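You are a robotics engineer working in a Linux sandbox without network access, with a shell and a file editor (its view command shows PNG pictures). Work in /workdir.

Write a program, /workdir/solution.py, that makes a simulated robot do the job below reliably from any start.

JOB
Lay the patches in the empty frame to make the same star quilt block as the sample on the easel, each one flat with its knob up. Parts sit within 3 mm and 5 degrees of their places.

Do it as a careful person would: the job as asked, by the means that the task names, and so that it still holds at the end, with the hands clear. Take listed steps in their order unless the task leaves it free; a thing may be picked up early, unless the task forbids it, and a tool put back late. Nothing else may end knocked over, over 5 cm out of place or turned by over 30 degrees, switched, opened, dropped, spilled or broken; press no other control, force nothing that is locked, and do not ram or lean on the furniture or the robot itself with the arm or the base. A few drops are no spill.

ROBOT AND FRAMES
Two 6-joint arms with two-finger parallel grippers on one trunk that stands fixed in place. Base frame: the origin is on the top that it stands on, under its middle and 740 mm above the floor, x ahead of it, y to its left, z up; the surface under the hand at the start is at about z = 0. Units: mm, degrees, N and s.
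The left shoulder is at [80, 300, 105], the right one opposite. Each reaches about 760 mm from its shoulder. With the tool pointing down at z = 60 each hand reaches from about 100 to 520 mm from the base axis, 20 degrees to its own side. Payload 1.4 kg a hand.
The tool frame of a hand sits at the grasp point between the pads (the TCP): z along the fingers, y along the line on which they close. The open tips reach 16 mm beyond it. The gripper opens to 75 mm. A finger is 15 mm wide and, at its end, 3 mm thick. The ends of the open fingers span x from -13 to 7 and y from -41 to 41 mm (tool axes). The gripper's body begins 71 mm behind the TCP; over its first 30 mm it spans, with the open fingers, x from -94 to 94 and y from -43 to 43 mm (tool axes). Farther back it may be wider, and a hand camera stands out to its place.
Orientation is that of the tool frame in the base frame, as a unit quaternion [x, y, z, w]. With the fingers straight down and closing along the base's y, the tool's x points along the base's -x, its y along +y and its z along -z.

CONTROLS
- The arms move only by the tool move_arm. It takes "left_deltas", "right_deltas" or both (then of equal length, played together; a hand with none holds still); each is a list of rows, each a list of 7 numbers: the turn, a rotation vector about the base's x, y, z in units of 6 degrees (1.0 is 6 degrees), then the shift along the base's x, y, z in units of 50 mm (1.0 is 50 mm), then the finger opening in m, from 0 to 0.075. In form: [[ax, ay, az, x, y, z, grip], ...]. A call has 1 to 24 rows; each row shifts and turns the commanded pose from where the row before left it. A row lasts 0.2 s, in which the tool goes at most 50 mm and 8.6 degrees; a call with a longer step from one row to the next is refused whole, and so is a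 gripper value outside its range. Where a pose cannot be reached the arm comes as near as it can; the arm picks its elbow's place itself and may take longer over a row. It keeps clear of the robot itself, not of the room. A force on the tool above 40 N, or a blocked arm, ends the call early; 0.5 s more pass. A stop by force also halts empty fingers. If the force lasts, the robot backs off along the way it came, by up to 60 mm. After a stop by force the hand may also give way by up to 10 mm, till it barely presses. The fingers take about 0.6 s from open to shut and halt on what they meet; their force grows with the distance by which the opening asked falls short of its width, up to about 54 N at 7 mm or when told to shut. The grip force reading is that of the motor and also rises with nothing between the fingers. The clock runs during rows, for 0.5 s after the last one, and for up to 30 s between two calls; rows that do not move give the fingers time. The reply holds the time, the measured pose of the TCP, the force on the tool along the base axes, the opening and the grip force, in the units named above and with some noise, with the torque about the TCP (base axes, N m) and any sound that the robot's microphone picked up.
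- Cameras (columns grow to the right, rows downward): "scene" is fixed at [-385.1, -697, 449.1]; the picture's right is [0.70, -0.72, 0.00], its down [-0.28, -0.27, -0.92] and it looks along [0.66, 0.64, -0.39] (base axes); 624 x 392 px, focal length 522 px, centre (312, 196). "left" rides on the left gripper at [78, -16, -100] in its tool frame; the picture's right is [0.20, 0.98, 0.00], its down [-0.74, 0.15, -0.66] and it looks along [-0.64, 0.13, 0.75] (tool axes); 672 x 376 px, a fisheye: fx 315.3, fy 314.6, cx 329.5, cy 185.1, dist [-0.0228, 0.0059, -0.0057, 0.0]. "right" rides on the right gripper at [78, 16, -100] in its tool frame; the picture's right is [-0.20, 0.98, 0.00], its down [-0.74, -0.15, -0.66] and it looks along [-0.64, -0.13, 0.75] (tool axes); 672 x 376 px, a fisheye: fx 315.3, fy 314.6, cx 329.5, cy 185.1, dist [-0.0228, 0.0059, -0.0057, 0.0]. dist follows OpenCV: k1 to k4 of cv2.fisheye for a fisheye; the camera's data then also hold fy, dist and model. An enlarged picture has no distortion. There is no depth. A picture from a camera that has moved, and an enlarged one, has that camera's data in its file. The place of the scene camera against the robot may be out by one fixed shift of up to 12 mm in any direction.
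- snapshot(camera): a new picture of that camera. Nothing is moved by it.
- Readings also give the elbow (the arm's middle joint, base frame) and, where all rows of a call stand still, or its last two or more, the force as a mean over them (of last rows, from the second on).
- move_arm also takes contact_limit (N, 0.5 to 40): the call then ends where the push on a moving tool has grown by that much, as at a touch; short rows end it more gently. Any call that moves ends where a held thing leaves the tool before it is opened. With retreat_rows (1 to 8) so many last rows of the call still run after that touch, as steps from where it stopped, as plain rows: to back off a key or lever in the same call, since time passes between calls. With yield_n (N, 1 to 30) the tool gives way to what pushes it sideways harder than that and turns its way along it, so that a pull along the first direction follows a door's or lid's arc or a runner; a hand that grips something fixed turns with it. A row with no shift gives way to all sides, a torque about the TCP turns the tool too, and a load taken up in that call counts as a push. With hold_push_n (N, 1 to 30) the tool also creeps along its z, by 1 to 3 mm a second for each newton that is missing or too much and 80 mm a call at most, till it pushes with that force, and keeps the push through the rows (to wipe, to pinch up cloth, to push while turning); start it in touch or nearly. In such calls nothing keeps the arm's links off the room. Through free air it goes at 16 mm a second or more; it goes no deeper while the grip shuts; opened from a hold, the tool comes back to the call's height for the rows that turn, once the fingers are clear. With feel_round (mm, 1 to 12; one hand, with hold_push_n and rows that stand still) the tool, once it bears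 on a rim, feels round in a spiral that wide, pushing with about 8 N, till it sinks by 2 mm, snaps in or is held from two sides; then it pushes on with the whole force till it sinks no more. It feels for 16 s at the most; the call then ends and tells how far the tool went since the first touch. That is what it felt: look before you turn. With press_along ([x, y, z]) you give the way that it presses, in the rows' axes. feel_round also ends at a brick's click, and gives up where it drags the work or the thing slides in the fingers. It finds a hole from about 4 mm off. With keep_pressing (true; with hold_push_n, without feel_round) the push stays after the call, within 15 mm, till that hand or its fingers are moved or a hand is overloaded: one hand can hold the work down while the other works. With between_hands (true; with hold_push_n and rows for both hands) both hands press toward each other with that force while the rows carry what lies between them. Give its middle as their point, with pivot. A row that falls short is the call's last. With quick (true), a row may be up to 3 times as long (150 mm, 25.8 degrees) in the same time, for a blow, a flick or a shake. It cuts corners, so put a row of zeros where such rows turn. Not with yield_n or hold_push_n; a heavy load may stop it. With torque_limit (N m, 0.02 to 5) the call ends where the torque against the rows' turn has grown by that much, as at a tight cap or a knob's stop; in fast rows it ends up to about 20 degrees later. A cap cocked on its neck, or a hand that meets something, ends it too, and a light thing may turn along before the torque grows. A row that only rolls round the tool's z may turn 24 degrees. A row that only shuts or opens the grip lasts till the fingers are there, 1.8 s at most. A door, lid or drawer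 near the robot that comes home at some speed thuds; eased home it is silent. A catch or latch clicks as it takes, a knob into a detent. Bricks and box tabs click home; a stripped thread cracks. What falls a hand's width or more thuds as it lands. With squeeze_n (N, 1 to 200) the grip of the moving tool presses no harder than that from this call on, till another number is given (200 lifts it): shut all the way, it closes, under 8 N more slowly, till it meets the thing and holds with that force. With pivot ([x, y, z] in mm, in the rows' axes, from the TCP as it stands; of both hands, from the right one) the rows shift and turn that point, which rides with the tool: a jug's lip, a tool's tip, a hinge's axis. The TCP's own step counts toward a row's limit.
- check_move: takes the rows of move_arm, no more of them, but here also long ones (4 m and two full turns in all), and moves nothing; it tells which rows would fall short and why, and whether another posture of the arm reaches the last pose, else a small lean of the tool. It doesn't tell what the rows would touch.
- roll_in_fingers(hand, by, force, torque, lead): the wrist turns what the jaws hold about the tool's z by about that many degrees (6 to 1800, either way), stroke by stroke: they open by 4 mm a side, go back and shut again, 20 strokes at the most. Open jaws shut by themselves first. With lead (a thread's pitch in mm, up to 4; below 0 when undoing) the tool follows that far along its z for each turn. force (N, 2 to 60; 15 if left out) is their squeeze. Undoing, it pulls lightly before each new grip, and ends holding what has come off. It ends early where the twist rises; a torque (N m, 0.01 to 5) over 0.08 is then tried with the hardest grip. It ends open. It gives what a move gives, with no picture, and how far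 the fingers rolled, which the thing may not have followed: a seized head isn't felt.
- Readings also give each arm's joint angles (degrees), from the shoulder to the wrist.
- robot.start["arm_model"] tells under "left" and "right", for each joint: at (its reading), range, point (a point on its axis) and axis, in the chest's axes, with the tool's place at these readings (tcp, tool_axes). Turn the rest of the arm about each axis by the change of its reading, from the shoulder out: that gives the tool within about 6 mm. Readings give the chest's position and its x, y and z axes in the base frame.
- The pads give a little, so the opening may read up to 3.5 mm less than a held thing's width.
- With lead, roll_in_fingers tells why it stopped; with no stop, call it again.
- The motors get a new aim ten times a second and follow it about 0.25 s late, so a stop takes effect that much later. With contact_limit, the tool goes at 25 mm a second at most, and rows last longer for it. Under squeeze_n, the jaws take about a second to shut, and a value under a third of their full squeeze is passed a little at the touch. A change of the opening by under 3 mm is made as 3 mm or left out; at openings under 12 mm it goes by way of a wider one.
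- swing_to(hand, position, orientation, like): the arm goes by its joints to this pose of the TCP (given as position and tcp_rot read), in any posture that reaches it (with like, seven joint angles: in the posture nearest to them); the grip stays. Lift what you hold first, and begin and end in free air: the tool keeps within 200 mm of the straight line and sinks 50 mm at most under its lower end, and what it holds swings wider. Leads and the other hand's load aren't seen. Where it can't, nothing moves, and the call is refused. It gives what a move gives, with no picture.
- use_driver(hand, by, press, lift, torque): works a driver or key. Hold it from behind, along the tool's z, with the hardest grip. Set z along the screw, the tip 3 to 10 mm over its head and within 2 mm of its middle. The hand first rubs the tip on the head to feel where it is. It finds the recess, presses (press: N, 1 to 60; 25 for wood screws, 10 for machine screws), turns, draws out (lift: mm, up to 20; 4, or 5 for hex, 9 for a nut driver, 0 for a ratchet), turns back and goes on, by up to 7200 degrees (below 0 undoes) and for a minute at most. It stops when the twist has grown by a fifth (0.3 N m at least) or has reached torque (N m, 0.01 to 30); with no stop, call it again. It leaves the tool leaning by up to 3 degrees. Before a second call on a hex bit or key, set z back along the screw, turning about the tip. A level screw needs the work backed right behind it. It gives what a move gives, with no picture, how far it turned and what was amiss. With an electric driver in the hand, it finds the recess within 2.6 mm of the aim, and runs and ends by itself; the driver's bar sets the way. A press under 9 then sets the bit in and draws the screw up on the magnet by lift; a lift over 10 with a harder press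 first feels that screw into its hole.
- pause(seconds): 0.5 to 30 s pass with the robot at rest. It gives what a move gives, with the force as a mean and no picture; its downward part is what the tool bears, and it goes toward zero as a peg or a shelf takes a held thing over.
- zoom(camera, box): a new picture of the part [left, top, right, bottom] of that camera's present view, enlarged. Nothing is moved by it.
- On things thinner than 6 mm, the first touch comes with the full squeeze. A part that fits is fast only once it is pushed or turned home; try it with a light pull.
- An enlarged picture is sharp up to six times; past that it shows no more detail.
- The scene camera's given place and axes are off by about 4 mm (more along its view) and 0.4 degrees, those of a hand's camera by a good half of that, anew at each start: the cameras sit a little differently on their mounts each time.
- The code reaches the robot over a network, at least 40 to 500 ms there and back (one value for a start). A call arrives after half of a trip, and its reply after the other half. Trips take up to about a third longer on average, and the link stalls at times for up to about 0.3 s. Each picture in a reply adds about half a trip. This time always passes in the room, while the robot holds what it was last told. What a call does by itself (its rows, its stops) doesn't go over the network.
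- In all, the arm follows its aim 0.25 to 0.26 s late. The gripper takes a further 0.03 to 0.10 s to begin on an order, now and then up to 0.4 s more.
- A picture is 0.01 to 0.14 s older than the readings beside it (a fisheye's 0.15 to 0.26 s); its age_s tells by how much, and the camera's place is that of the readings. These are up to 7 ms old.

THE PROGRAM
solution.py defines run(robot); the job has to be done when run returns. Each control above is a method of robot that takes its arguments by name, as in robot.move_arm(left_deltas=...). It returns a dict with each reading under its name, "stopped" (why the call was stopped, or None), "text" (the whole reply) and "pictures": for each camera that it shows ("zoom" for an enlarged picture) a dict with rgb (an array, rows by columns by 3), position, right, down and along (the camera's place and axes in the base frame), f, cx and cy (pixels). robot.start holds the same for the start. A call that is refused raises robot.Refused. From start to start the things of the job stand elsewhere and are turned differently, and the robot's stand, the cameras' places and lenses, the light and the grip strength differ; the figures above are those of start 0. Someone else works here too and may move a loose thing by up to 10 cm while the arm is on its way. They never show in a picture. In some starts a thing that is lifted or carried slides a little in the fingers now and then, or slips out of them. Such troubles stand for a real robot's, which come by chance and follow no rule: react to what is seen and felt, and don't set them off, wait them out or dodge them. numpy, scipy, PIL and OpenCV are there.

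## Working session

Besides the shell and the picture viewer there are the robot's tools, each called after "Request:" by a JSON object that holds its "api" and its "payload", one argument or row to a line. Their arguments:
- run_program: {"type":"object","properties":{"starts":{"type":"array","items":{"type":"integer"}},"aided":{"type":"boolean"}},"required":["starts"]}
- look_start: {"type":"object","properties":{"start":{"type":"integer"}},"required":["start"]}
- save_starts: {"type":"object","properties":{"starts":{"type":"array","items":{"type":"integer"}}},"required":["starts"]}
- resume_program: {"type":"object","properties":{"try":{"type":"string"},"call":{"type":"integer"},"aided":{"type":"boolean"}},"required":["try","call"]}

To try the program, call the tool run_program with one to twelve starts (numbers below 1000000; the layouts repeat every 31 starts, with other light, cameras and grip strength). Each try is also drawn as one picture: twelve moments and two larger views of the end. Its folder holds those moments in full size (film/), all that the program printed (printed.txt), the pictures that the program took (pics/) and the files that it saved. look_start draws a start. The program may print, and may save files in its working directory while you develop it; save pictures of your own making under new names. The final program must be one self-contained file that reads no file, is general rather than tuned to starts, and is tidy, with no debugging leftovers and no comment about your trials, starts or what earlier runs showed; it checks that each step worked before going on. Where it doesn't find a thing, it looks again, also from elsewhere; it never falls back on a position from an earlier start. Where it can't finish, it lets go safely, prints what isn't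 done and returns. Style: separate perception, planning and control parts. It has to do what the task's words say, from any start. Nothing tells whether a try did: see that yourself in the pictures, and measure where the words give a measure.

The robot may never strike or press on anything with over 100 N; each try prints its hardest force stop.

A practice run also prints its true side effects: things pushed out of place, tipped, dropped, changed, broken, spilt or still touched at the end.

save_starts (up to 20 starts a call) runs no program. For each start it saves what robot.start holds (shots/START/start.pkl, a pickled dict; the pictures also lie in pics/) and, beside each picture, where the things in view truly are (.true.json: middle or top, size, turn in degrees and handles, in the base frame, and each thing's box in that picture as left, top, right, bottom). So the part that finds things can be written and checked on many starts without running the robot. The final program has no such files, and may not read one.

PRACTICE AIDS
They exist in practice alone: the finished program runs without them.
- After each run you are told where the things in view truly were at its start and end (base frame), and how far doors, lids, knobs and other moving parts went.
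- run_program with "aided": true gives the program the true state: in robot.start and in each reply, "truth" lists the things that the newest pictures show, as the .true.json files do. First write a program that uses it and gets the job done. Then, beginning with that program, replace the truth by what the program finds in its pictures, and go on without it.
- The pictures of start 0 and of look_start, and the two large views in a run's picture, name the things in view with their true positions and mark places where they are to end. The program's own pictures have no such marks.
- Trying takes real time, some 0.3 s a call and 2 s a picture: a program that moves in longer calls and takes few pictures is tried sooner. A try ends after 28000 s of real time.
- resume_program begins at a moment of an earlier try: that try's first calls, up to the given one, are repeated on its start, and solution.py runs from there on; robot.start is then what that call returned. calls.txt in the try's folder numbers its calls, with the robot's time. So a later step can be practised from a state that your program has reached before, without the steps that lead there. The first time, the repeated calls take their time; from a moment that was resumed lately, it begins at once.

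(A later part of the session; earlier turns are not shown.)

```bash
cd /workdir && cat src/c_see.py src/f_control.py; cat dev/x_tip.py dev/x_faults.py dev/build.py
```

```text
# ======================================================================================
# Perception: pictures, and fitting a shape to its edges
# ======================================================================================

# Hue and its tolerance in degrees, then the least and the greatest strength of the tint.
COLOURS = {"centre": (30, 20, 0.3, 9), "corner": (84, 18, 0.17, 9), "large": (0, 180, 0, 0.22),
           "blue": (268, 35, 0.2, 9), "green": (140, 28, 0.18, 9), "knob": (58, 34, 0.1, 9),
           "wood": (65, 7, 0.14, 9), "frame": (54, 18, 0.22, 9), "any": (0, 180, 0.2, 9)}


class Picture:
    """An undistorted picture of a hand camera, with the camera's pose as read and as believed."""

    def __init__(self, shot, arm, tool, opening):
        self.lab = cv2.cvtColor(shot["rgb"].astype(np.float32) / 255, cv2.COLOR_RGB2LAB)
        self.lab = cv2.GaussianBlur(self.lab, (0, 0), 0.7)
        self.cast = np.zeros(2)
        tints = self.tints(self.lab[::8, ::8].reshape(-1, 3))
        self.cast = np.median(tints[np.linalg.norm(tints, axis=1) < 0.3], axis=0)
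        self.focal = shot["f"]
        self.centre = np.array([shot["cx"], shot["cy"]]) - 0.5
        axes = Rotation.from_matrix(np.c_[shot["right"], shot["down"], shot["along"]])
        self.read = self.pose = pose_of(axes.as_matrix(), shot["position"])
        self.arm, self.joints, self.reading = arm, arm.solve(tool), tool
        self.hidden = np.zeros(self.lab.shape[:2], np.uint8)
        for side, part in itertools.product((-1, 1), FINGER):
            self.hide(apply(tool, (part + [0, opening / 2, 0]) * [1, side, 1]))
        self.hide(apply(tool, HAND_BODY))
        self.recalibrate()

    def recalibrate(self):
        self.pose = self.arm.camera_pose(self.joints, self.read)
        self.tool = self.arm.correction(self.joints) @ self.reading

    @property
    def eye(self):
        return self.pose[:3, 3]

    def tints(self, colours):
        """Colourfulness as a 2-vector that does not depend on brightness or the camera's cast."""
        return colours[..., 1:] / (colours[..., :1] + 16) - self.cast

    def has_colour(self, colours, name, faint=False):
        tints = self.tints(colours)
        hue, width, weakest, strongest = COLOURS[name]
        strength = np.linalg.norm(tints, axis=-1)
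        off = abs(wrap(np.arctan2(tints[..., 1], tints[..., 0]) / DEG - hue, 360))
        weakest = 0.5 * weakest if faint else weakest
        return (off <= width) & (strength >= weakest) & (strength < strongest)

    def to_camera(self, points):
        return (points - self.eye) @ self.pose[:3, :3]

    def project(self, points):
        seen = self.to_camera(points)
        return self.focal * seen[..., :2] / np.maximum(seen[..., 2:], 1.0) + self.centre

    def hide(self, corners):
        hull = cv2.convexHull(self.project(corners).round().astype(np.int32))
        cv2.fillConvexPoly(self.hidden, hull, 1)

    def sample(self, pixels):
        """The colours at these pixels, and which of them are in the picture and not hidden."""
        flat = pixels.reshape(-1, pixels.shape[-2], 2).astype(np.float32)
        colours = cv2.remap(self.lab, flat, None, cv2.INTER_LINEAR, borderMode=cv2.BORDER_REPLICATE)
        hidden = cv2.remap(self.hidden, flat, None, cv2.INTER_NEAREST, borderValue=1)
        return colours.reshape(*pixels.shape[:-1], 3), hidden.reshape(pixels.shape[:-1]) == 0

    def colours_at(self, points, things=()):
        """The colours of those points that are in plain view."""
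        if not len(points):
            return np.zeros((0, 3))
        colours, shown = self.sample(self.project(points))
        return colours[shown & ~covered(self.eye, points, things)]

    def from_above(self, plane, half, step=1.0):
        """Colours and visibility on a square of a plane; rows follow its y and columns its x."""
        size = len(np.arange(-half, half + step / 2, step))
        points = apply(plane, at_height(grid(half, step), 0)).reshape(size, size, 3)
        return self.sample(self.project(points))


def covered(eye, points, things):
    """Which points lie behind a solid of these things, seen from the eye."""
    result = np.zeros(len(points), bool)
    rays = (points - eye) / np.linalg.norm(points - eye, axis=1)[:, None]
    for thing in things:
        aside = np.linalg.norm(np.cross(rays, thing.pose[:3, 3] - eye), axis=1)
        near = np.flatnonzero(aside < thing.shape.radius + 2)
        local = inverse(thing.pose)
        start = apply(local, points[near])
        way = apply(local, eye) - start
        for solid in thing.shape.solids if len(near) else ():
            gap, rate = solid[:, 3] - start @ solid[:, :3].T, way @ solid[:, :3].T
            crossing = gap / np.where(abs(rate) < 1e-9, 1e-9, rate)
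            enters = np.where(rate <= -1e-9, crossing, 0).max(1)
            leaves = np.where(rate > -1e-9, crossing, 1).min(1)
            result[near] |= leaves - enters > 0.004
    return result


OUTLINE, CREASE, FOOT = range(3)


def edge_points(eye, thing, others):
    """Wall, role, place, outward direction and visibility of points along a thing's edges."""
    shape, local_eye, lines = thing.shape, apply(inverse(thing.pose), eye), []
    for wall, (start, end, normal, foot) in enumerate(shape.walls):
        length = np.linalg.norm(end - start)
        shares = np.linspace(1.5, length - 1.5, int(np.clip(length / 2, 20, 70))) / length
        line = start + shares[:, None] * (end - start)
        # The edges are rounded: each is seen where the line of sight grazes it.
        sight = np.array([(local_eye[:2] - start) @ normal, local_eye[2] - shape.top])
        grazed = np.array([sight[1], -sight[0]]) / np.linalg.norm(sight)
        seen = [(OUTLINE, shape.top - shape.rounding, grazed)] if sight[0] <= 0 else [
            (CREASE, shape.top - shape.rounding, [0.7, 0.7]), (FOOT, foot + shape.rounding, grazed)]
        for role, z, (out, up) in seen:
            points = at_height(line + shape.rounding * (out - 1) * normal, z + shape.rounding * up)
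            lines.append(np.c_[np.tile([wall, role, *normal, 0], (len(line), 1)), points])
    lines = np.vstack(lines)
    points, outward = apply(thing.pose, lines[:, 5:]), lines[:, 2:5] @ thing.pose[:3, :3].T
    shown = ~covered(eye, points + 0.8 * outward, [thing]) & ~covered(eye, points, others)
    if thing.kind == "frame":
        # A patch beside a rail stands higher, and its edge outshines the rail's.
        for other in others:
            shown &= outside_by(other.shape.outline, apply(inverse(other.pose), points)) > 4
    return lines[:, 0].astype(int), lines[:, 1].astype(int), points, outward, shown


class Edges:
    """Points on the visible edges of things that move as one with the first of them."""

    def __init__(self, picture, parts, others):
        each = [edge_points(picture.eye, part, [o for o in (*parts, *others) if o is not part])
                for part in parts]
        wall, self.role, points, outward, shown = map(np.concatenate, zip(*each))
        self.part = np.repeat(np.arange(len(parts)), [len(lines[0]) for lines in each])
        self.wall, self.local = wall + 8 * self.part, apply(inverse(parts[0].pose), points)
        up = parts[0].pose[:3, 2]
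        pixels = picture.project(points)
        along = picture.project(points + np.cross(up, outward)) - pixels
        normals = along[:, ::-1] * [1, -1] / (np.linalg.norm(along, axis=1)[:, None] + 1e-9)
        across = ((picture.project(points + outward) - pixels) * normals).sum(1)
        self.normals = normals * np.sign(across)[:, None]
        self.side_width = abs(((picture.project(points + 6 * up) - pixels) * normals).sum(1))
        shown &= picture.sample(pixels)[1] & (picture.to_camera(points)[:, 2] > 20)
        self.shown = shown[(self.role != FOOT) & (self.part == 0)].mean()
        for name in ("part", "wall", "role", "local", "normals", "side_width"):
            setattr(self, name, getattr(self, name)[shown])
        self.picture = picture
        self.move_to(parts[0].pose)

    def move_to(self, pose):
        """Set the points' pixels, and their slopes: pixels along the normal per step of the pose."""
        picture, points = self.picture, apply(pose, self.local)
        seen = picture.to_camera(points)
        self.pixels = picture.project(points)
        self.scale = picture.focal / seen[:, 2]
        depth = -(self.normals * seen[:, :2]).sum(1) / seen[:, 2]
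        shift = (np.c_[self.normals, depth] * self.scale[:, None]) @ picture.pose[:3, :3].T
        self.slopes = np.c_[shift, np.cross(points - pose[:3, 3], shift)]

    def profiles(self, offsets):
        """Colours across each edge at these pixel offsets, and which of them are in plain view."""
        across = self.pixels[:, None] + offsets[..., None] * self.normals[:, None]
        along = (self.normals[:, ::-1] * [1, -1] * np.maximum(0.5 * self.scale, 1)[:, None])[:, None]
        colours, shown = self.picture.sample(across)
        mean = (colours + sum(self.picture.sample(across + k * along)[0] for k in (-1, 1))) / 3
        return mean, cv2.erode(shown.astype(np.uint8), np.ones((1, 5), np.uint8)) > 0


def likeness(colours, samples):
    """How well colours match a set of sample colours."""
    weights = np.array([1 / 6.0, 1 / 3.0, 1 / 3.0], np.float32)
    a, b = (colours * weights).reshape(-1, 3), (samples[::len(samples) // 100 + 1] * weights)
    squares = (a ** 2).sum(1)[:, None] + (b ** 2).sum(1) - 2 * a @ b.T
    return (1 / (1 + np.maximum(squares, 0) / 3) ** 3).mean(1).reshape(colours.shape[:-1])


def doubt(across, height, tilt, turn, ray=None, depth=0.0):
    """A covariance for a step of a pose: level and upright mm, degrees, and mm along a ray."""
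    spread = np.diag(np.square([across, across, height, tilt * DEG, tilt * DEG, turn * DEG]) + 1e-10)
    if ray is not None:
        spread[:3, :3] += np.outer(ray, ray) * depth ** 2 / (ray @ ray)
    return spread


@dataclass
class Fit:
    pose: np.ndarray
    information: np.ndarray   # what the edges alone tell about a step of the pose
    support: float            # the share of the visible outline that lies on an edge
    shown: float              # the share of the outline that is in view


def align(picture, parts, spread, others):
    """Search the poses that the spread allows for the best match of edges and colours."""
    edges, half = Edges(picture, parts, others), 30
    if len(edges.local) < 12:
        return None
    index = np.arange(-half, half + 1)
    reach = 2.5 * np.sqrt(np.einsum("ij,jk,ik->i", edges.slopes, spread, edges.slopes)) + 4
    step = np.maximum(reach / half, 0.4)
    colours, shown = edges.profiles(index * step[:, None])
    outer, odds = edges.role != CREASE, np.zeros(shown.shape)
    for number, part in enumerate(parts):
        own = edges.part == number
        face = picture.colours_at(apply(part.pose, part.shape.face), [*parts, *others])
        if part.kind == "frame":
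            face = face[picture.has_colour(face, "frame")]
        around = colours[own, -10::3][shown[own, -10::3]]
        if min(len(face), len(around)) >= 5:
            inside, outside = (likeness(colours[own], samples) + 1e-4 for samples in (face, around))
            odds[own] = np.clip(np.log(inside / outside) / 2, -1, 1)
    odds *= shown * (step / edges.scale)[:, None]
    intrudes = np.cumsum(np.minimum(odds, 0), 1)
    spills = np.cumsum(np.maximum(odds, 0)[:, ::-1], 1)[:, ::-1]
    region = intrudes * (edges.role != FOOT)[:, None] - spills * outer[:, None]
    change = np.linalg.norm(np.gradient(colours, axis=1), axis=2) * shown
    change /= np.minimum(step, 1.5)[:, None]
    evidence = change / (change + 3.0) + 0.5 * np.maximum(region, -4.0)

    # Many random poses slide toward the nearest evidence, which is sharpened as they go.
    rng, rows = np.random.default_rng(0), np.arange(len(evidence))
    root = np.linalg.cholesky(spread)
    slopes = edges.slopes @ root / step[:, None]
    appeal = np.exp(5 * (evidence - evidence.max(1, keepdims=True))) + 1e-6
    tries = np.zeros((1, 6))

    def columns():
        return np.clip(np.rint(tries @ slopes.T).astype(int) + half, 0, 2 * half)

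    for blur, fresh in ((7.0, 40), (4.0, 80), (2.5, 160), (1.5, 0), (1.0, 0)):
        tries = np.vstack([tries, 1.2 * rng.standard_normal((fresh, 6))])
        kernel = np.exp(-0.5 * ((index[:, None] - index) / blur) ** 2)
        wanted = (appeal * index) @ kernel / (appeal @ kernel)
        gain = np.linalg.solve(slopes.T @ slopes + 2 * blur ** 2 * np.eye(6), slopes.T)
        for _ in range(4):
            tries = wanted[rows, columns()] @ gain.T
    smooth = cv2.GaussianBlur(evidence, (0, 0), 0.7, sigmaY=1e-3)
    score = smooth[rows, columns()].sum(1) - 0.7 * (tries ** 2).sum(1)
    return nudged(parts[0].pose, root @ tries[score.argmax()])


def refine(picture, parts, prior, spread, others):
    """Settle a nearly right pose on the nearest edges, to a fraction of a pixel."""
    edges, pose = Edges(picture, parts, others), parts[0].pose
    if len(edges.local) < 12:
        return None
    offsets, rows = np.arange(-10, 11) * 0.5, np.arange(len(edges.local))
    line, top = edges.wall * 3 + edges.role, edges.role != FOOT
    per_line = np.bincount(line)[line]
    stiffness = np.linalg.inv(spread)
    for width in (2.0, 1.5, 1.2):
        colours, shown = edges.profiles(np.tile(offsets, (len(rows), 1)))
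        change = np.linalg.norm(np.gradient(colours, axis=1), axis=2)
        # A top ends where its colour is first left; the far side of a seam does not count.
        away = np.linalg.norm(colours - colours[:, 1:4].mean(1, keepdims=True), axis=2)
        change[top] = np.maximum(np.gradient(away, axis=1), 0.01)[top]
        # Blur mixes light, not lightness, so the true edge lies toward the brighter side.
        light = colours[..., 0] + 16
        change *= 2 * shown * light / light.mean(1, keepdims=True)
        before, here, after = change[:, :-2], change[:, 1:-1], change[:, 2:]
        peaks = (here > before) & (here >= after) & (before > 0) & (after > 0)
        nearest = (peaks * here * np.exp(-0.5 * (offsets[1:-1] / width) ** 2)).argmax(1)
        a, b, c = before[rows, nearest], here[rows, nearest], after[rows, nearest]
        found = offsets[nearest + 1] + np.clip(0.25 * (a - c) / (a - 2 * b + c - 1e-9), -0.5, 0.5)
        strength = peaks[rows, nearest] * b ** 2 / (b ** 2 + 1.5 ** 2)
        # A side seen nearly edge-on merges its two edges into one.
        clear = np.where(edges.role == OUTLINE, 1, np.clip(edges.side_width / 4, 0.1, 1))
        weight = strength * clear * 20.0 / np.maximum(per_line, 15)
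        step, offset = np.zeros(6), difference(pose, prior)
        for _ in range(4):
            miss = found - edges.slopes @ step
            weighted = edges.slopes.T * weight / (1 + (2 * miss / width) ** 2) ** 2
            information = weighted @ edges.slopes
            step = np.linalg.solve(information + stiffness, weighted @ found - stiffness @ offset)
< truncated lines 279-346 >
...change, axis=1).argmax() * step - reach
    if abs(miss) > reach - 1.5 * step:
        return found.pose
    across = rim[:3, :3] @ [1, 0, np.hypot(*eye[:2]) / (eye[2] - KNOB_TOP)]
    slopes = np.r_[across, np.cross(rim[:3, 3] - found.pose[:3, 3], across)]
    gain = np.linalg.solve(found.information + np.linalg.inv(spread), slopes)
    return nudged(found.pose, gain * miss / (slopes @ gain + 0.25 ** 2))


SLIDE_STEP = np.array([1.0, 1.0, 3 * DEG])


def pattern_of(picture, patch):
    """The print on a patch's face, free of broad shading, on a grid; zero where it is hidden."""
    points = at_height(grid(patch.shape.radius, 1.0), THICKNESS)
    placed = apply(patch.pose, points)
    colours, shown = picture.sample(picture.project(placed))
    shown &= (outside_by(patch.shape.outline, points) < -1.5) & ~covered(picture.eye, placed, [patch])
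    size = int(len(points) ** 0.5)
    light, shown = np.log(colours[:, 0] + 16).reshape(size, size), np.float32(shown).reshape(size, size)
    broad = cv2.GaussianBlur(light * shown, (0, 0), 2.5) / (cv2.GaussianBlur(shown, (0, 0), 2.5) + 1e-6)
    return (light - broad) * shown


def slide_of(picture, patch, pattern):
    """How far the print on its face lies from where the pose has it, in steps of SLIDE_STEP."""
    def match(step):
        now = pattern_of(picture, Thing(patch.kind, patch.pose @ flat_pose(*step)))
        return (now * pattern).sum() / (np.linalg.norm(now) * np.linalg.norm(pattern) + 1e-9)

    steps = np.diag(SLIDE_STEP)
    here, ahead, behind = match(np.zeros(3)), *np.array([[match(s), match(-s)] for s in steps]).T
    peak = (ahead - behind) / np.maximum(2 * (2 * here - ahead - behind), 1e-3)
    #D note('print', here, peak)
    return peak if here > 0.55 else np.full(3, np.inf)

# ======================================================================================
# Control
# ======================================================================================

WIDE, MIDDLE, NEAR = [60, 0, 600, 300], [90, 0, 570, 300], [190, 0, 470, 260]
AHEAD = [140, 0, 520, 220]
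MOST_ROWS = 24
CRUISE_HEIGHT, MOUNT_HEIGHT = 90.0, 130.0
# Within these radii and this azimuth the hand turns freely, clear of the trunk and its own mount.
OPEN_RADII, OPEN_AZIMUTH = (170.0, 400.0), 70 * DEG
SQUEEZE, OPEN, WIDE_OPEN, APPROACH = 38.0, 26.0, 50.0, 24.0
LAG_LIMIT = np.r_[9.0, 9.0, 16.0, [3.5 * DEG] * 3]
MISS_WEIGHTS = np.r_[1.0, 1.0, 0.3, 15.0, 15.0, 35.0]


class Trouble(Exception):
    """A step did not work out; the job looks again and carries on."""


class OutOfReach(Trouble):
    """A joint's end or the robot's own body is in the way."""


def size_of(miss):
    """One figure, about in mm, for a miss in place and turn."""
    return np.linalg.norm(miss * MISS_WEIGHTS)


class Arm(Kinematics):
    """Moves one hand. Poses given to it are true ones; aim and reading are the motors' own."""

    def __init__(self, robot, hand):
        super().__init__(robot.start, hand)
        self.robot, self.hand = robot, hand
        self.take_readings(robot.start)
        self.aim, self.goal, self.grip = self.reading, self.reading, 75.0
        self.lag = np.zeros(6)

    def take_readings(self, reply):
        turn = Rotation.from_quat(reply[self.hand + "_tcp_rot"]).as_matrix()
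        self.reading = pose_of(turn, reply[self.hand + "_position"])
        self.opening = reply[self.hand + "_grip_width"]

    @property
    def pose(self):
        return self.correction(self.solve(self.reading)) @ self.reading

    @property
    def holds(self):
        return self.grip == 0 and 4 < self.opening < 15

    def rows_to(self, aims):
        """The rows that lead through these aims, and the aim at which they end."""
        rows, aim = [], self.aim
        for target in aims:
            step = difference(target, aim)
            step[:3] = step[:3].round(1)
            aim = nudged(aim, step)
            rows.append([*(step[3:] / (6 * DEG)), *(step[:3] / 50), self.grip / 1000])
        return {self.hand + "_deltas": rows}, aim

    def send(self, aims, **options):
        """Play these aims, one to a row."""
        for first in range(0, len(aims), MOST_ROWS):
            rows, aim = self.rows_to(aims[first:first + MOST_ROWS])
            try:
                reply = self.robot.move_arm(**rows, **options)
            except self.robot.Refused as refusal:
                raise Trouble(f"a move was refused: {refusal}") from None
            self.take_readings(reply)
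            self.aim = aim
            #D note('send', self.hand, len(aims), difference(self.reading, aim) * UN, self.opening, reply['stopped'], [k for k in reply if 'reach' in k or 'sound' in k])
            if reply["stopped"] or any("out of reach" in key for key in reply):
                #D note(reply['text'])
                self.aim = nudged(self.reading, self.lag)
                if reply["stopped"]:
                    raise Trouble(reply["stopped"])
                raise OutOfReach(f"a pose is out of the {self.hand} arm's reach")

    def arcs(self, waypoints, speed):
        """Aims that pass through these on arcs about the arm's axis, so many mm apart."""
        aims, here = [self.aim], self.to_polar(self.aim)
        for there in map(self.to_polar, waypoints):
            change = abs(there - here)
            length = np.linalg.norm([change[0] * max(here[1], there[1]), change[1], change[2]])
            turn = change[0] + np.linalg.norm(change[3:])
            count = int(max(length / speed, turn / (6.5 * DEG))) + 1
            for share in np.arange(1, count + 1) / count:
                last = aims[-1]
                step = difference(self.eased(self.from_polar(here + (there - here) * share)), last)
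                parts = int(np.linalg.norm(step[3:]) / (8 * DEG)) + 1
                aims += [nudged(last, step * (k + 1) / parts) for k in range(parts)]
            here = there
        return aims[1:]

    def follow(self, waypoints, speed):
        aims = self.arcs(waypoints, speed)
        self.send(aims + aims[-1:])

    def aim_for(self, pose):
        return nudged(self.reading_for(pose), self.lag)

    def go(self, *poses, speed=30.0):
        self.follow(map(self.aim_for, poses), speed)

    def way_out(self, pose):
        """Two waypoints from a pose: up over all that lies on the table, then into the open."""
        high = self.to_polar(pose)
        gate = high.copy()
        gate[0] = self.inward * min(self.inward * high[0], OPEN_AZIMUTH)
        gate[1] = np.clip(high[1], *OPEN_RADII)
        cramped = gate[0] != high[0] or gate[1] > high[1]
        high[2] = gate[2] = max(high[2], MOUNT_HEIGHT if cramped else CRUISE_HEIGHT)
        return self.from_polar(high), self.from_polar(gate)

    def way_to(self, pose):
        out, back = self.way_out(self.pose), self.way_out(pose)
        if distance(self.pose, pose) < 100 and distance(*out) + distance(*back) < 30:
            return [out[0], back[0], pose]
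        return [*out, *back[::-1], pose]

    def swing_clear(self):
        """Get out of a cramped place by the joints, on a way that the controller finds."""
        high, gate = self.way_out(self.pose)
        with suppress(OutOfReach):
            self.go(high)
        for pose in (gate, self.polar(0, 300, MOUNT_HEIGHT)) if self.pose[2, 3] > 60 else ():
            aim = self.eased(self.aim_for(pose))
            with suppress(self.robot.Refused):
                self.take_readings(self.robot.swing_to(
                    hand=self.hand, position=aim[:3, 3].tolist(),
                    orientation=Rotation.from_matrix(aim[:3, :3]).as_quat().tolist(),
                    like=np.insert(self.solve(aim) / DEG, 2, 0).tolist()))
                #D note('SWING', difference(self.reading, aim) * UN)
                self.aim = aim
                return

    def travel(self, pose):
        self.goal = pose
        try:
            self.go(*self.way_to(pose))
        except OutOfReach:
            self.swing_clear()
            raise

    def can_reach(self, pose):
        """Whether the controller would bring the hand down on this pose, and a little way round it."""
        way = [self.aim_for(point) for point in self.way_to(raised(pose, APPROACH))]
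        aims, entry = self.arcs(way, 30.0), len(self.arcs(way[:-2], 30.0))
        chosen = np.unique(np.r_[np.linspace(0, entry, 5), np.linspace(entry, len(aims), 13)] // 1)
        aims = [aims[int(number) - 1] for number in chosen[1:]]
        aims += [self.eased(self.aim_for(shifted(pose, by)))
                 for z in (APPROACH, 0) for by in at_height(circle(3.0, 4), z)]
        try:
            reply = self.robot.check_move(**self.rows_to(aims)[0])
        except self.robot.Refused:
            return True
        #D if "fall short" in reply["text"]: note('NOREACH', len(aims), reply["text"][16:120])
        return "fall short" not in reply["text"]

    def come_down(self, pose, drop, press=0.0):
        """Come down on a pose from above, which leaves the joints' friction the same each time."""
        self.go(raised(pose, drop), raised(pose, -press), speed=4.0)

    def settle(self, pose, within, drop=7.0):
        """Come down on a pose in free air until the readings agree with it."""
        for _ in range(4):
            self.come_down(pose, drop)
            miss = difference(self.eased(self.reading_for(pose)), self.reading)
            #D note('settle', miss * UN)
            if np.linalg.norm(miss[:3]) > 20:
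                raise Trouble(f"the {self.hand} arm does not get to its goal")
            self.lag = np.clip(self.lag + 0.8 * miss, -LAG_LIMIT, LAG_LIMIT)
            if size_of(miss) < within:
                break

    def set_down(self, drop, push):
        """Go down till what is held rests; just before, bear sideways by the push and then ease it."""
        low, end = raised(self.aim, 3 - drop), raised(self.aim, -2 - drop)
        way = [low, shifted(low, push), shifted(end, push)] if push.any() else []
        self.follow([*way, shifted(end, 0.45 * push)], 3.0)

    def rise(self, by):
        with suppress(OutOfReach):
            self.follow([raised(self.aim, by)], 6.0)

    def set_grip(self, opening):
        self.grip = opening
        self.send([self.aim] * 3, squeeze_n=SQUEEZE)

    def look(self, box):
        shot = self.robot.zoom(camera=self.hand, box=box)["pictures"]["zoom"]
        return Picture(shot, self, self.reading, self.opening)
# practice only: drop points askew again and again, to try the righting
def tip_work(self):
    self.survey(); self.study_sample(); rng = np.random.default_rng(int(self.loose[0].pose[0, 3] * 100) % 1000)
    def attempt(f):
        for _ in range(3):
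            try: return f()
            except Trouble as t:
                note('TROUBLE', t); self.planner.avoid(self.busy, self.busy.goal); f = self.recover
    for _ in range(TIP_LAY): attempt(self.step)
    for trial in range(TIP_N):
        pts = [p for p in self.loose if p.shape is POINT]
        if not pts: break
        p = pts[rng.integers(len(pts))]
        move = self.best_move(self.planner.choose, self.frame, [p], [], self.spots)
        if not move: continue
        c = self.planner.costs(move.arm, p.pose)[:, 12] + rng.uniform(0, 6, 72)
        if c.min() > 12: continue
        move.grip = GRIPS[c.argmin(), 12]
        attempt(lambda: self.take(move))
        if not self.held: continue
        arm = move.arm; spots = [s for s in self.spots(p.kind) if 200 < np.linalg.norm(s - arm.base) < 400 and s[0] > 200]
        spot = self.frame.pose[:2, 3] + rng.uniform(-70, 70, 2) if TIP_LAY and np.linalg.norm(self.frame.pose[:2, 3] - arm.base) < 420 else spots[rng.integers(len(spots))]
        az = np.arctan2(*(spot - arm.base)[::-1]); a = rng.uniform(0, 6.28)
        tool = pose_of(tool_turn(az + rng.choice([-1, 1]) * rng.uniform(1.2, 1.8), -rng.uniform(38, 50) * DEG), (*spot, 62 if TIP_LAY else 48))
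        attempt(lambda: arm.travel(tool))
        if not self.held: continue
        self.last_seen = (arm.pose @ self.held.in_tool)[:2, 3]; note('DROP', 'tip', (arm.pose @ self.held.in_tool)[:3, 3]); attempt(self.let_go)
        for k in range(5):
            if len(self.missing()) > self.unfound: attempt(self.search)
        note('RESULT', len(self.missing()), self.unfound); print('trial', trial, 'missing', self.missing())
        self.unfound = len(self.missing())
    self.places = []
Job.work = tip_work
TIP_N, TIP_LAY = 12, 0
# practice only: let go of the held patch, or hold it askew, at chosen moments, to try the recovery
_travel, _take, _line_up = Arm.travel, Job.take, Job.line_up
FAULT = dict(n=0, now=None, job=None, rng=None)
def drop(arm):
    arm.grip = 20.0; arm.send([arm.aim] * 2); arm.grip = 0.0; arm.send([arm.aim] * 4)
    note('DROP', FAULT['now'], (arm.pose @ FAULT['job'].held.in_tool)[:3, 3]); FAULT['now'] = None
    raise Trouble('dropped')
def take(self, move):
    FAULT['now'] = None; FAULT['job'] = self
    if FAULT['rng'] is None: FAULT['rng'] = np.random.default_rng(int(self.loose[0].pose[0, 3] * 100) % 1000)
    r = FAULT['rng']; FAULT['n'] += 1
    if FAULT['n'] % 4 == 2:
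        tilt, turn, down = r.uniform(-10, 10), r.uniform(-15, 15), r.uniform(0, 3); nominal = move.grip
        move.grip = raised(flat_pose(0, 0, turn * DEG) @ nominal @ pose_of(place=PINCH) @ pose_of(rot([0, tilt * DEG, 0])) @ pose_of(place=-PINCH), down)
        _take(self, move); h = self.held; back = inverse(h.in_tool) @ inverse(nominal) @ move.grip @ h.in_tool
        h.in_tool, h.in_camera = h.in_tool @ back, h.in_camera @ back
        note('SLIDE', round(tilt), round(turn), round(down)); return
    _take(self, move)
    if move.place and FAULT['n'] % 5 == 0 and FAULT['n'] < 26: FAULT['now'] = str(r.choice(['way', 'way', 'over', 'over', 'hover']))
def travel(self, pose):
    if FAULT['now'] in ('way', 'over') and FAULT['job'].held:
        aims = self.arcs(map(self.aim_for, self.way_to(pose)), 30.0); r = FAULT['rng']
        if FAULT['now'] == 'way': k = r.integers(2, len(aims))
        else: k = r.choice([i for i, a in enumerate(aims) if distance(a, FAULT['job'].frame.pose) < 125]) + 1
        self.send(aims[:k]); drop(self)
    _travel(self, pose)
def line_up(self, pose, frame):
    if FAULT['now'] == 'hover':
        arm = self.held.arm; arm.come_down(self.held.tool_for(frame @ shifted(pose, np.r_[FAULT['rng'].normal(0, 2.5, 2), 0])), 5); drop(arm)
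    return _line_up(self, pose, frame)
Arm.travel, Job.take, Job.line_up = travel, take, line_up
import glob,re,sys
mode=sys.argv[1] if len(sys.argv)>1 else 'dev'
s='\n'.join(open(f).read().rstrip('\n')+'\n' for f in sorted(glob.glob('/workdir/src/[a-z]_*.py')))
if mode=='final': s=re.sub(r'(?m)^ *#D .*\n','',s)
else:
    s=re.sub(r'(?m)^( *)#D ',r'\1',s)+open('/workdir/dev/rec.py').read()
    for f in sys.argv[2:]: s+='\n'+open(f).read()
compile(s,'solution.py','exec'); open('/workdir/solution.py','w').write(s); print(len(s.splitlines()),'lines')
```

```bash
cd /workdir && python3 dev/ev.py 032 2>&1 | tail -150 | cut -c1-220
```

```text
== 032_start3
DROP tip(378,309,36) sx4 K[p26 0.82 (363,292,2)] TP[p26 0.89 90° (366,308,13)] 
68/p26 greL* RIGHT(366,308) c[0.88 0.0,0.0] s => 0 0 DROP tip(443,413,46) sx4 k- TP[p34 0.78 119° (483,434,23)] 
103/p34 greL* RIGHT(483,434) c[0.79 -1.2,1.2] T:fingers missed knob sx4 K[p39 0.42 (477,437,0)] TP[p39 0.86 119° (483,420,15)] 
122/p39 greL* RIGHT(483,420) c[0.9 1.2,1.2] s => 0 0 DROP tip(352,329,40) s => 0 0 DROP tip(278,233,34) s => 0 0 DROP tip(386,394,37) sx4 k- TP[p53 0.92 119° (383,412,15)] 
187/p53 bluL* RIGHT(383,412) c[0.89 0.0,0.0] s => 0 0 DROP tip(260,-427,42) sx3 => 0 0 DROP tip(352,183,40) sx4 k- TP[p66 0.92 119° (340,185,15)] 
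249/p66 greL* RIGHT(340,185) c[0.91 0.0,1.2] s => 0 0 DROP tip(396,110,31) sx4 K[p74 0.47 (402,137,0)] TP[p74 0.86 119° (398,120,15)] 
287/p74 bluL* RIGHT(398,120) c[0.85 0.0,0.0] s => 0 0 DROP tip(386,461,34) s => 0 0 DROP tip(330,-462,47) sx4 K[p85 0.79 (320,-473,2)] TP[p85 0.77 90° (331,-461,13)] 
339/p85 bluR* RIGHT(331,-461) c[0.73 0.0,-1.2] sx2 => 0 0 DROP tip(302,374,35) sx4 K[p94 0.78 (278,349,2)] TP[p94 0.85 90° (274,366,13)] 
379/p94 greL* RIGHT(274,366) c[0.77 0.0,0.0] s => 0 0
== 032_start9
DROP tip(333,-173,34) sx4 K[p26 0.64 (367,-164,2)] TP[p26 0.89 90° (363,-146,13)] 
70/p26 greR* RIGHT(363,-146) c[0.91 -1.2,0.0] s => 0 0 DROP tip(360,-466,34) sx4 K[p34 0.85 (384,-483,4)] TP[p34 0.62 90° (376,-496,13)] 
107/p34 bluR* RIGHT(376,-496) c[0.84 1.2,0.0] T:fingers missed knob sx4 K[p39 0.89 (382,-485,4)] TP[p39 0.59 30° (375,-493,6)] 
126/p39 bluR* CLEAR(382,-485) K[p40 0.91 (380,-485,4)] sx2 => 0 0 DROP tip(306,344,33) sx2 => 0 0 DROP tip(199,-464,36) sx4 K[p52 0.81 (208,-449,0)] TP[p52 0.88 90° (194,-456,13)] 
188/p52 greR* RIGHT(194,-456) c[0.81 0.0,0.0] s => 0 0 pk[p55 0.03] T:blue is not where it was DROP tip(233,-435,36) sx4 K[p61 0.82 (247,-428,2)] TP[p61 0.89 90° (234,-437,13)] 
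230/p61 bluR* RIGHT(234,-437) c[0.88 -1.2,1.2] sx2 => 0 0 DROP tip(260,-183,35) sx4 k- TP[p70 0.95 119° (246,-178,15)] 
269/p70 greR* RIGHT(246,-178) c[0.96 -1.2,0.0] s => 0 0 DROP tip(327,-465,33) sx4 K[p78 0.51 (349,-467,0)] TP[p78 0.91 119° (345,-486,15)] 
305/p78 bluR* RIGHT(345,-486) c[0.92 0.0,1.2] sx4 K[p83 0.83 (303,-443,0)] TP[p83 0.89 0° (302,-443,0)] 
327/p83 bluR* CLEAR(303,-443) K[p84 0.87 (302,-443,0)] sx4 K[p88 0.83 (315,-448,0)] TP[p88 0.88 0° (315,-447,0)] 
349/p88 bluR* CLEAR(315,-448) K[p89 0.87 (314,-447,0)] sx4 K[p93 0.84 (316,-447,0)] TP[p93 0.89 0° (316,-447,0)] 
371/p93 bluR* CLEAR(316,-447) K[p94 0.89 (315,-447,0)] sx4 K[p98 0.84 (316,-448,0)] TP[p98 0.89 0° (316,-448,0)] 
393/p98 bluR* CLEAR(316,-448) K[p99 0.87 (315,-448,0)] => 1 0 DROP tip(285,-392,36) sx2 => 1 1 DROP tip(332,467,35) sx3 => 1 1 DROP tip(235,-142,38) sx4 K[p114 0.44 (246,-161,0)] TP[p114 0.94 119° (239,-145,15)] 
468/p114 bluR* RIGHT(239,-145) c[0.94 -1.2,0.0] s => 1 1 DROP tip(332,428,52) sx4 k- TP[p122 0.87 119° (276,434,15)] 
505/p122 bluL* RIGHT(276,434) c[0.94 0.0,-1.2] sx4 => 1 1
```

```bash
cd /workdir && cat dev/view.py dev/ev.py dev/rec.py dev/tips.py; ls runs | tail -5; ls runs/032_start9 | head
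```

```text
"""view.py RUN cols size idx...  : pictures of a run with the fitted things drawn"""
exec(open('/workdir/dev/lib.py').read())
def load_run(run):
    d=glob.glob(f'/workdir/runs/{run}*')[0]; D=pickle.load(open(d+'/dev.pkl','rb'))
    files=sorted(glob.glob(d+'/pics/*zoom.png'),key=lambda f:int(f.split('/')[-1].split('_')[0]))
    def pic(i):
        m=D['pics'][i]; arm=Kinematics(D['start'],m['hand']); arm.errors=np.r_[m['errors'],0,0][:18]; arm.hand=m['hand']
        rgb=cv2.imread(files[i+len(files)-len(D['pics']) if D.get('resumed') else i])[...,::-1]
        P=Picture(dict(m['shot'],rgb=rgb),arm,m['tool'],m['opening']); P.rgb=rgb; P.truth=m['truth']; P.call=m['call']
        P.things=[Thing(k,P.pose@T) for n,k,T in D['shows'] if n==i]
        return P
    return D,pic
if __name__=='__main__':
    D,pic=load_run(sys.argv[1]); cols,size=int(sys.argv[2]),int(sys.argv[3]); idx=[]
    for a in sys.argv[4:]: idx+=list(range(*map(int,a.split(':')))) if ':' in a else [int(a)]
    ims=[]
    for i in idx:
        P=pic(i); im=draw(P,P.things); im=cv2.resize(im,(size,size*im.shape[0]//im.shape[1]),interpolation=cv2.INTER_AREA)
        pad=np.zeros((size,size,3),np.uint8); pad[:im.shape[0]]=im[:size]; ims.append(label(pad,i))
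    sheet(ims,cols)
"""ev.py RUNGLOB: only the unusual events of a run"""
import sys,glob,re,numpy as np
moved=False
for d in sorted(glob.glob(f'/workdir/runs/{sys.argv[1]}*')):
    print('==',d[14:]); out=[]; last=None; n=0
    for l in open(d+'/notes.txt'):
        m=re.match(r'\[(\d+) p(-?\d+) (\d+)s\] (\S+) ?(.*)',l)
        if not m: continue
        c,p,t,k,r=m.groups(); v=[float(x) for x in re.findall(r'-?\d+\.?\d*',r)]; s=None
        moved=k=='print' or moved and k=='inhand'
        if len(sys.argv)>2 and not int(sys.argv[2])<=int(p)<=int(sys.argv[3]): continue
        if k=='MOVE': w=r.split(); s=f'\n{c}/p{p} {w[0][:3]}{w[1][0].upper()}{"* RIGHT" if "RIGHT" in r else "* CLEAR" if "CLEAR" in r else "*" if "relay" in r else ""}({v[1]:.0f},{v[2]:.0f})'
        elif k=='DROP': s=f'DROP {r.split()[0]}({v[0]:.0f},{v[1]:.0f},{v[2]:.0f})'
        elif k=='KNOB': s='k-' if 'False' in r else f'K[p{p} {v[1]} ({v[2]:.0f},{v[3]:.0f},{v[4]:.0f})]'
        elif k=='TIPPED': s=f'TP[p{p} {v[0]} {v[1]:.0f}° ({v[2]:.0f},{v[3]:.0f},{v[4]:.0f})]'
        elif k=='corner': s=f'c[{v[0]} {v[1]},{v[2]}]'
        elif k=='RESULT': s='=> '+r
        elif k=='SLIDE': s='SLIDE'+r.replace(' ',',').replace(',,',',')
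        elif k=='inhand' and moved: s=f'ih[{np.linalg.norm(v[:3]):.1f}mm {np.linalg.norm(v[3:6]):.0f}° {v[6]}]' if v and (np.linalg.norm(v[:3])>1.5 or np.linalg.norm(v[3:6])>4 or v[6]<.7) else None if v else 'ih-None'
        elif k=='TROUBLE' and r!='dropped': s='T:'+r.replace('the ','').replace('patch ','')[:34]
        elif k in('OFF','UNCLEAR'): s=k+' '+r[:26]
        elif k=='search': s='s'
        elif k=='NOREACH': s='NR'
        elif k=='BLOCK': s='INSPECT'
        elif k=='down' and v[2]>3.5: s='blocked'
        elif k=='pick' and (not v or v[6]<.75): s=f'pk[p{p} {v[6] if v else None}]'
        if s and s==last and s[0]!='\n': n+=1; out[-1]=f'{s}x{n}'
        elif s: out.append(s); last,n=s,1
    print('\n'.join(x for x in ' '.join(out).split('\n') if len(x.split())>2))

# ---------------- development only ----------------
import pickle, time
UN = np.r_[1, 1, 1, [1 / DEG] * 3]
np.set_printoptions(suppress=True, precision=1, linewidth=220, legacy='1.25')
DEV = dict(pics=[], keep=[], shows=[], truth=None, t=0, calls=0, file=None)
def note(*a):
    if DEV['file'] is None: DEV['file'] = open('notes.txt', 'w')
    def f(v):
        if isinstance(v, (float, np.floating)): return f'{v:.2f}'
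        if isinstance(v, (tuple, list)): return '(' + ' '.join(map(f, v)) + ')'
        return str(v)
    print(f"[{DEV['calls']} p{len(DEV['pics']) - 1} {DEV['t']:.0f}s]", *map(f, a), file=DEV['file'], flush=True)
def keep(name, *a):
    def plain(v):
        if isinstance(v, Thing): return (v.kind, v.pose.copy())
        if isinstance(v, list): return [plain(x) for x in v]
        return v
    DEV['keep'].append((name, len(DEV['pics']) - 1, *map(plain, a))); finish()
def show(picture, thing): DEV['shows'].append((picture.number, thing.kind, inverse(picture.pose) @ thing.pose))
def truth_in_frame(place):
    T = DEV['truth'] or []
    return [(t['name'][:2], t['centre'], t['yaw'], t['tilt']) for t in T if 'patch' in t['name'] and (t['centre'][2] > 12 or t['tilt']) and t not in DEV.setdefault('told', []) and not DEV['told'].append(t)]
_init = Picture.__init__
def _picture(self, shot, arm, tool, opening):
    _init(self, shot, arm, tool, opening); self.number = len(DEV['pics'])
    DEV['pics'].append(dict(shot={k: v for k, v in shot.items() if k != 'rgb'}, hand=arm.hand, tool=tool, opening=opening, errors=arm.errors.copy(), truth=DEV['truth'], call=DEV['calls']))
    if self.number % 10 == 0: finish()
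Picture.__init__ = _picture
def finish(): pickle.dump({k: v for k, v in DEV.items() if k != 'file'}, open('dev.pkl', 'wb'))
def record(robot):
    DEV['start'] = {k: v for k, v in robot.start.items() if k != 'pictures'}
    class R:
        def __getattr__(self, name):
            v = getattr(robot, name)
            if name in ('start', 'Refused'): return v
            def call(**k):
                r = v(**k); DEV['calls'] += 1; DEV['t'] = r.get('time_s', DEV['t'])
                if r.get('truth'): DEV['truth'] = r['truth']
                return r
            return call
    return R()
import pickle,glob,sys
for d in sorted(glob.glob('/workdir/runs/'+(sys.argv[1] if len(sys.argv)>1 else '0[12]')+'*')):
    try: n=open(d+'/notes.txt').read()
    except: continue
    if 'DROP' not in n: continue
    D=pickle.load(open(d+'/dev.pkl','rb')); seen={}
    for i,p in enumerate(D['pics']):
        for t in p['truth'] or []:
            if 'patch' in t['name'] and t.get('tilt',0)>3 and t['centre'][2]<32: seen.setdefault((t['name'][:6],tuple(t['centre']),t['tilt']),[]).append(i)
    print(d[14:],n.count('DROP'),[(k,v[0],len(v)) for k,v in seen.items() if len(v)>2])
030_start169
031_start3
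031_start9
032_start3
032_start9
calls.txt
dev.pkl
film
film.png
notes.txt
pics
printed.txt
solution.py
```

```bash
cd /workdir && export OMP_NUM_THREADS=1 OPENBLAS_NUM_THREADS=1 && python3 dev/view.py 032_start9 4 400 53:56 78:84 100:103 && grep -n "p8[0-3] \|p79 \|p10[0-3] " runs/032_start9/notes.txt | grep -v "send\|settle" | cut -c1-200
```

```text
336:[307 p79 792s] corner 0.92 [0.  1.2]
349:[318 p80 816s] search (blue)
351:[320 p81 822s] search (blue)
354:[323 p82 832s] search (blue)
357:[326 p83 841s] search (blue)
358:[326 p83 841s] KNOB blue 4 0.83 [ 302.8 -443.     0. ]
359:[326 p83 841s] TIPPED blue 0.89 0.00 [ 301.8 -442.8    0. ]
360:[327 p83 841s] MOVE blue right 9.04 [ 302.8 -443. ] [ 314. -448.] relay CLEAR lean -0.00
454:[407 p100 1052s] pick ([-2.2 -2.5  0.4  0.1 -0.1 -0.2] 0.98 0.88)
460:[412 p101 1060s] inhand ([ 1.5  0.3  1.2  0.7 -0.6 -0.3] 1.00 0.76)
463:[414 p101 1068s] DROP tip [ 284.8 -392.4   36.5]
467:[418 p102 1076s] search (blue green)
469:[420 p103 1082s] search (green)
470:[420 p103 1082s] RESULT 1 1
```

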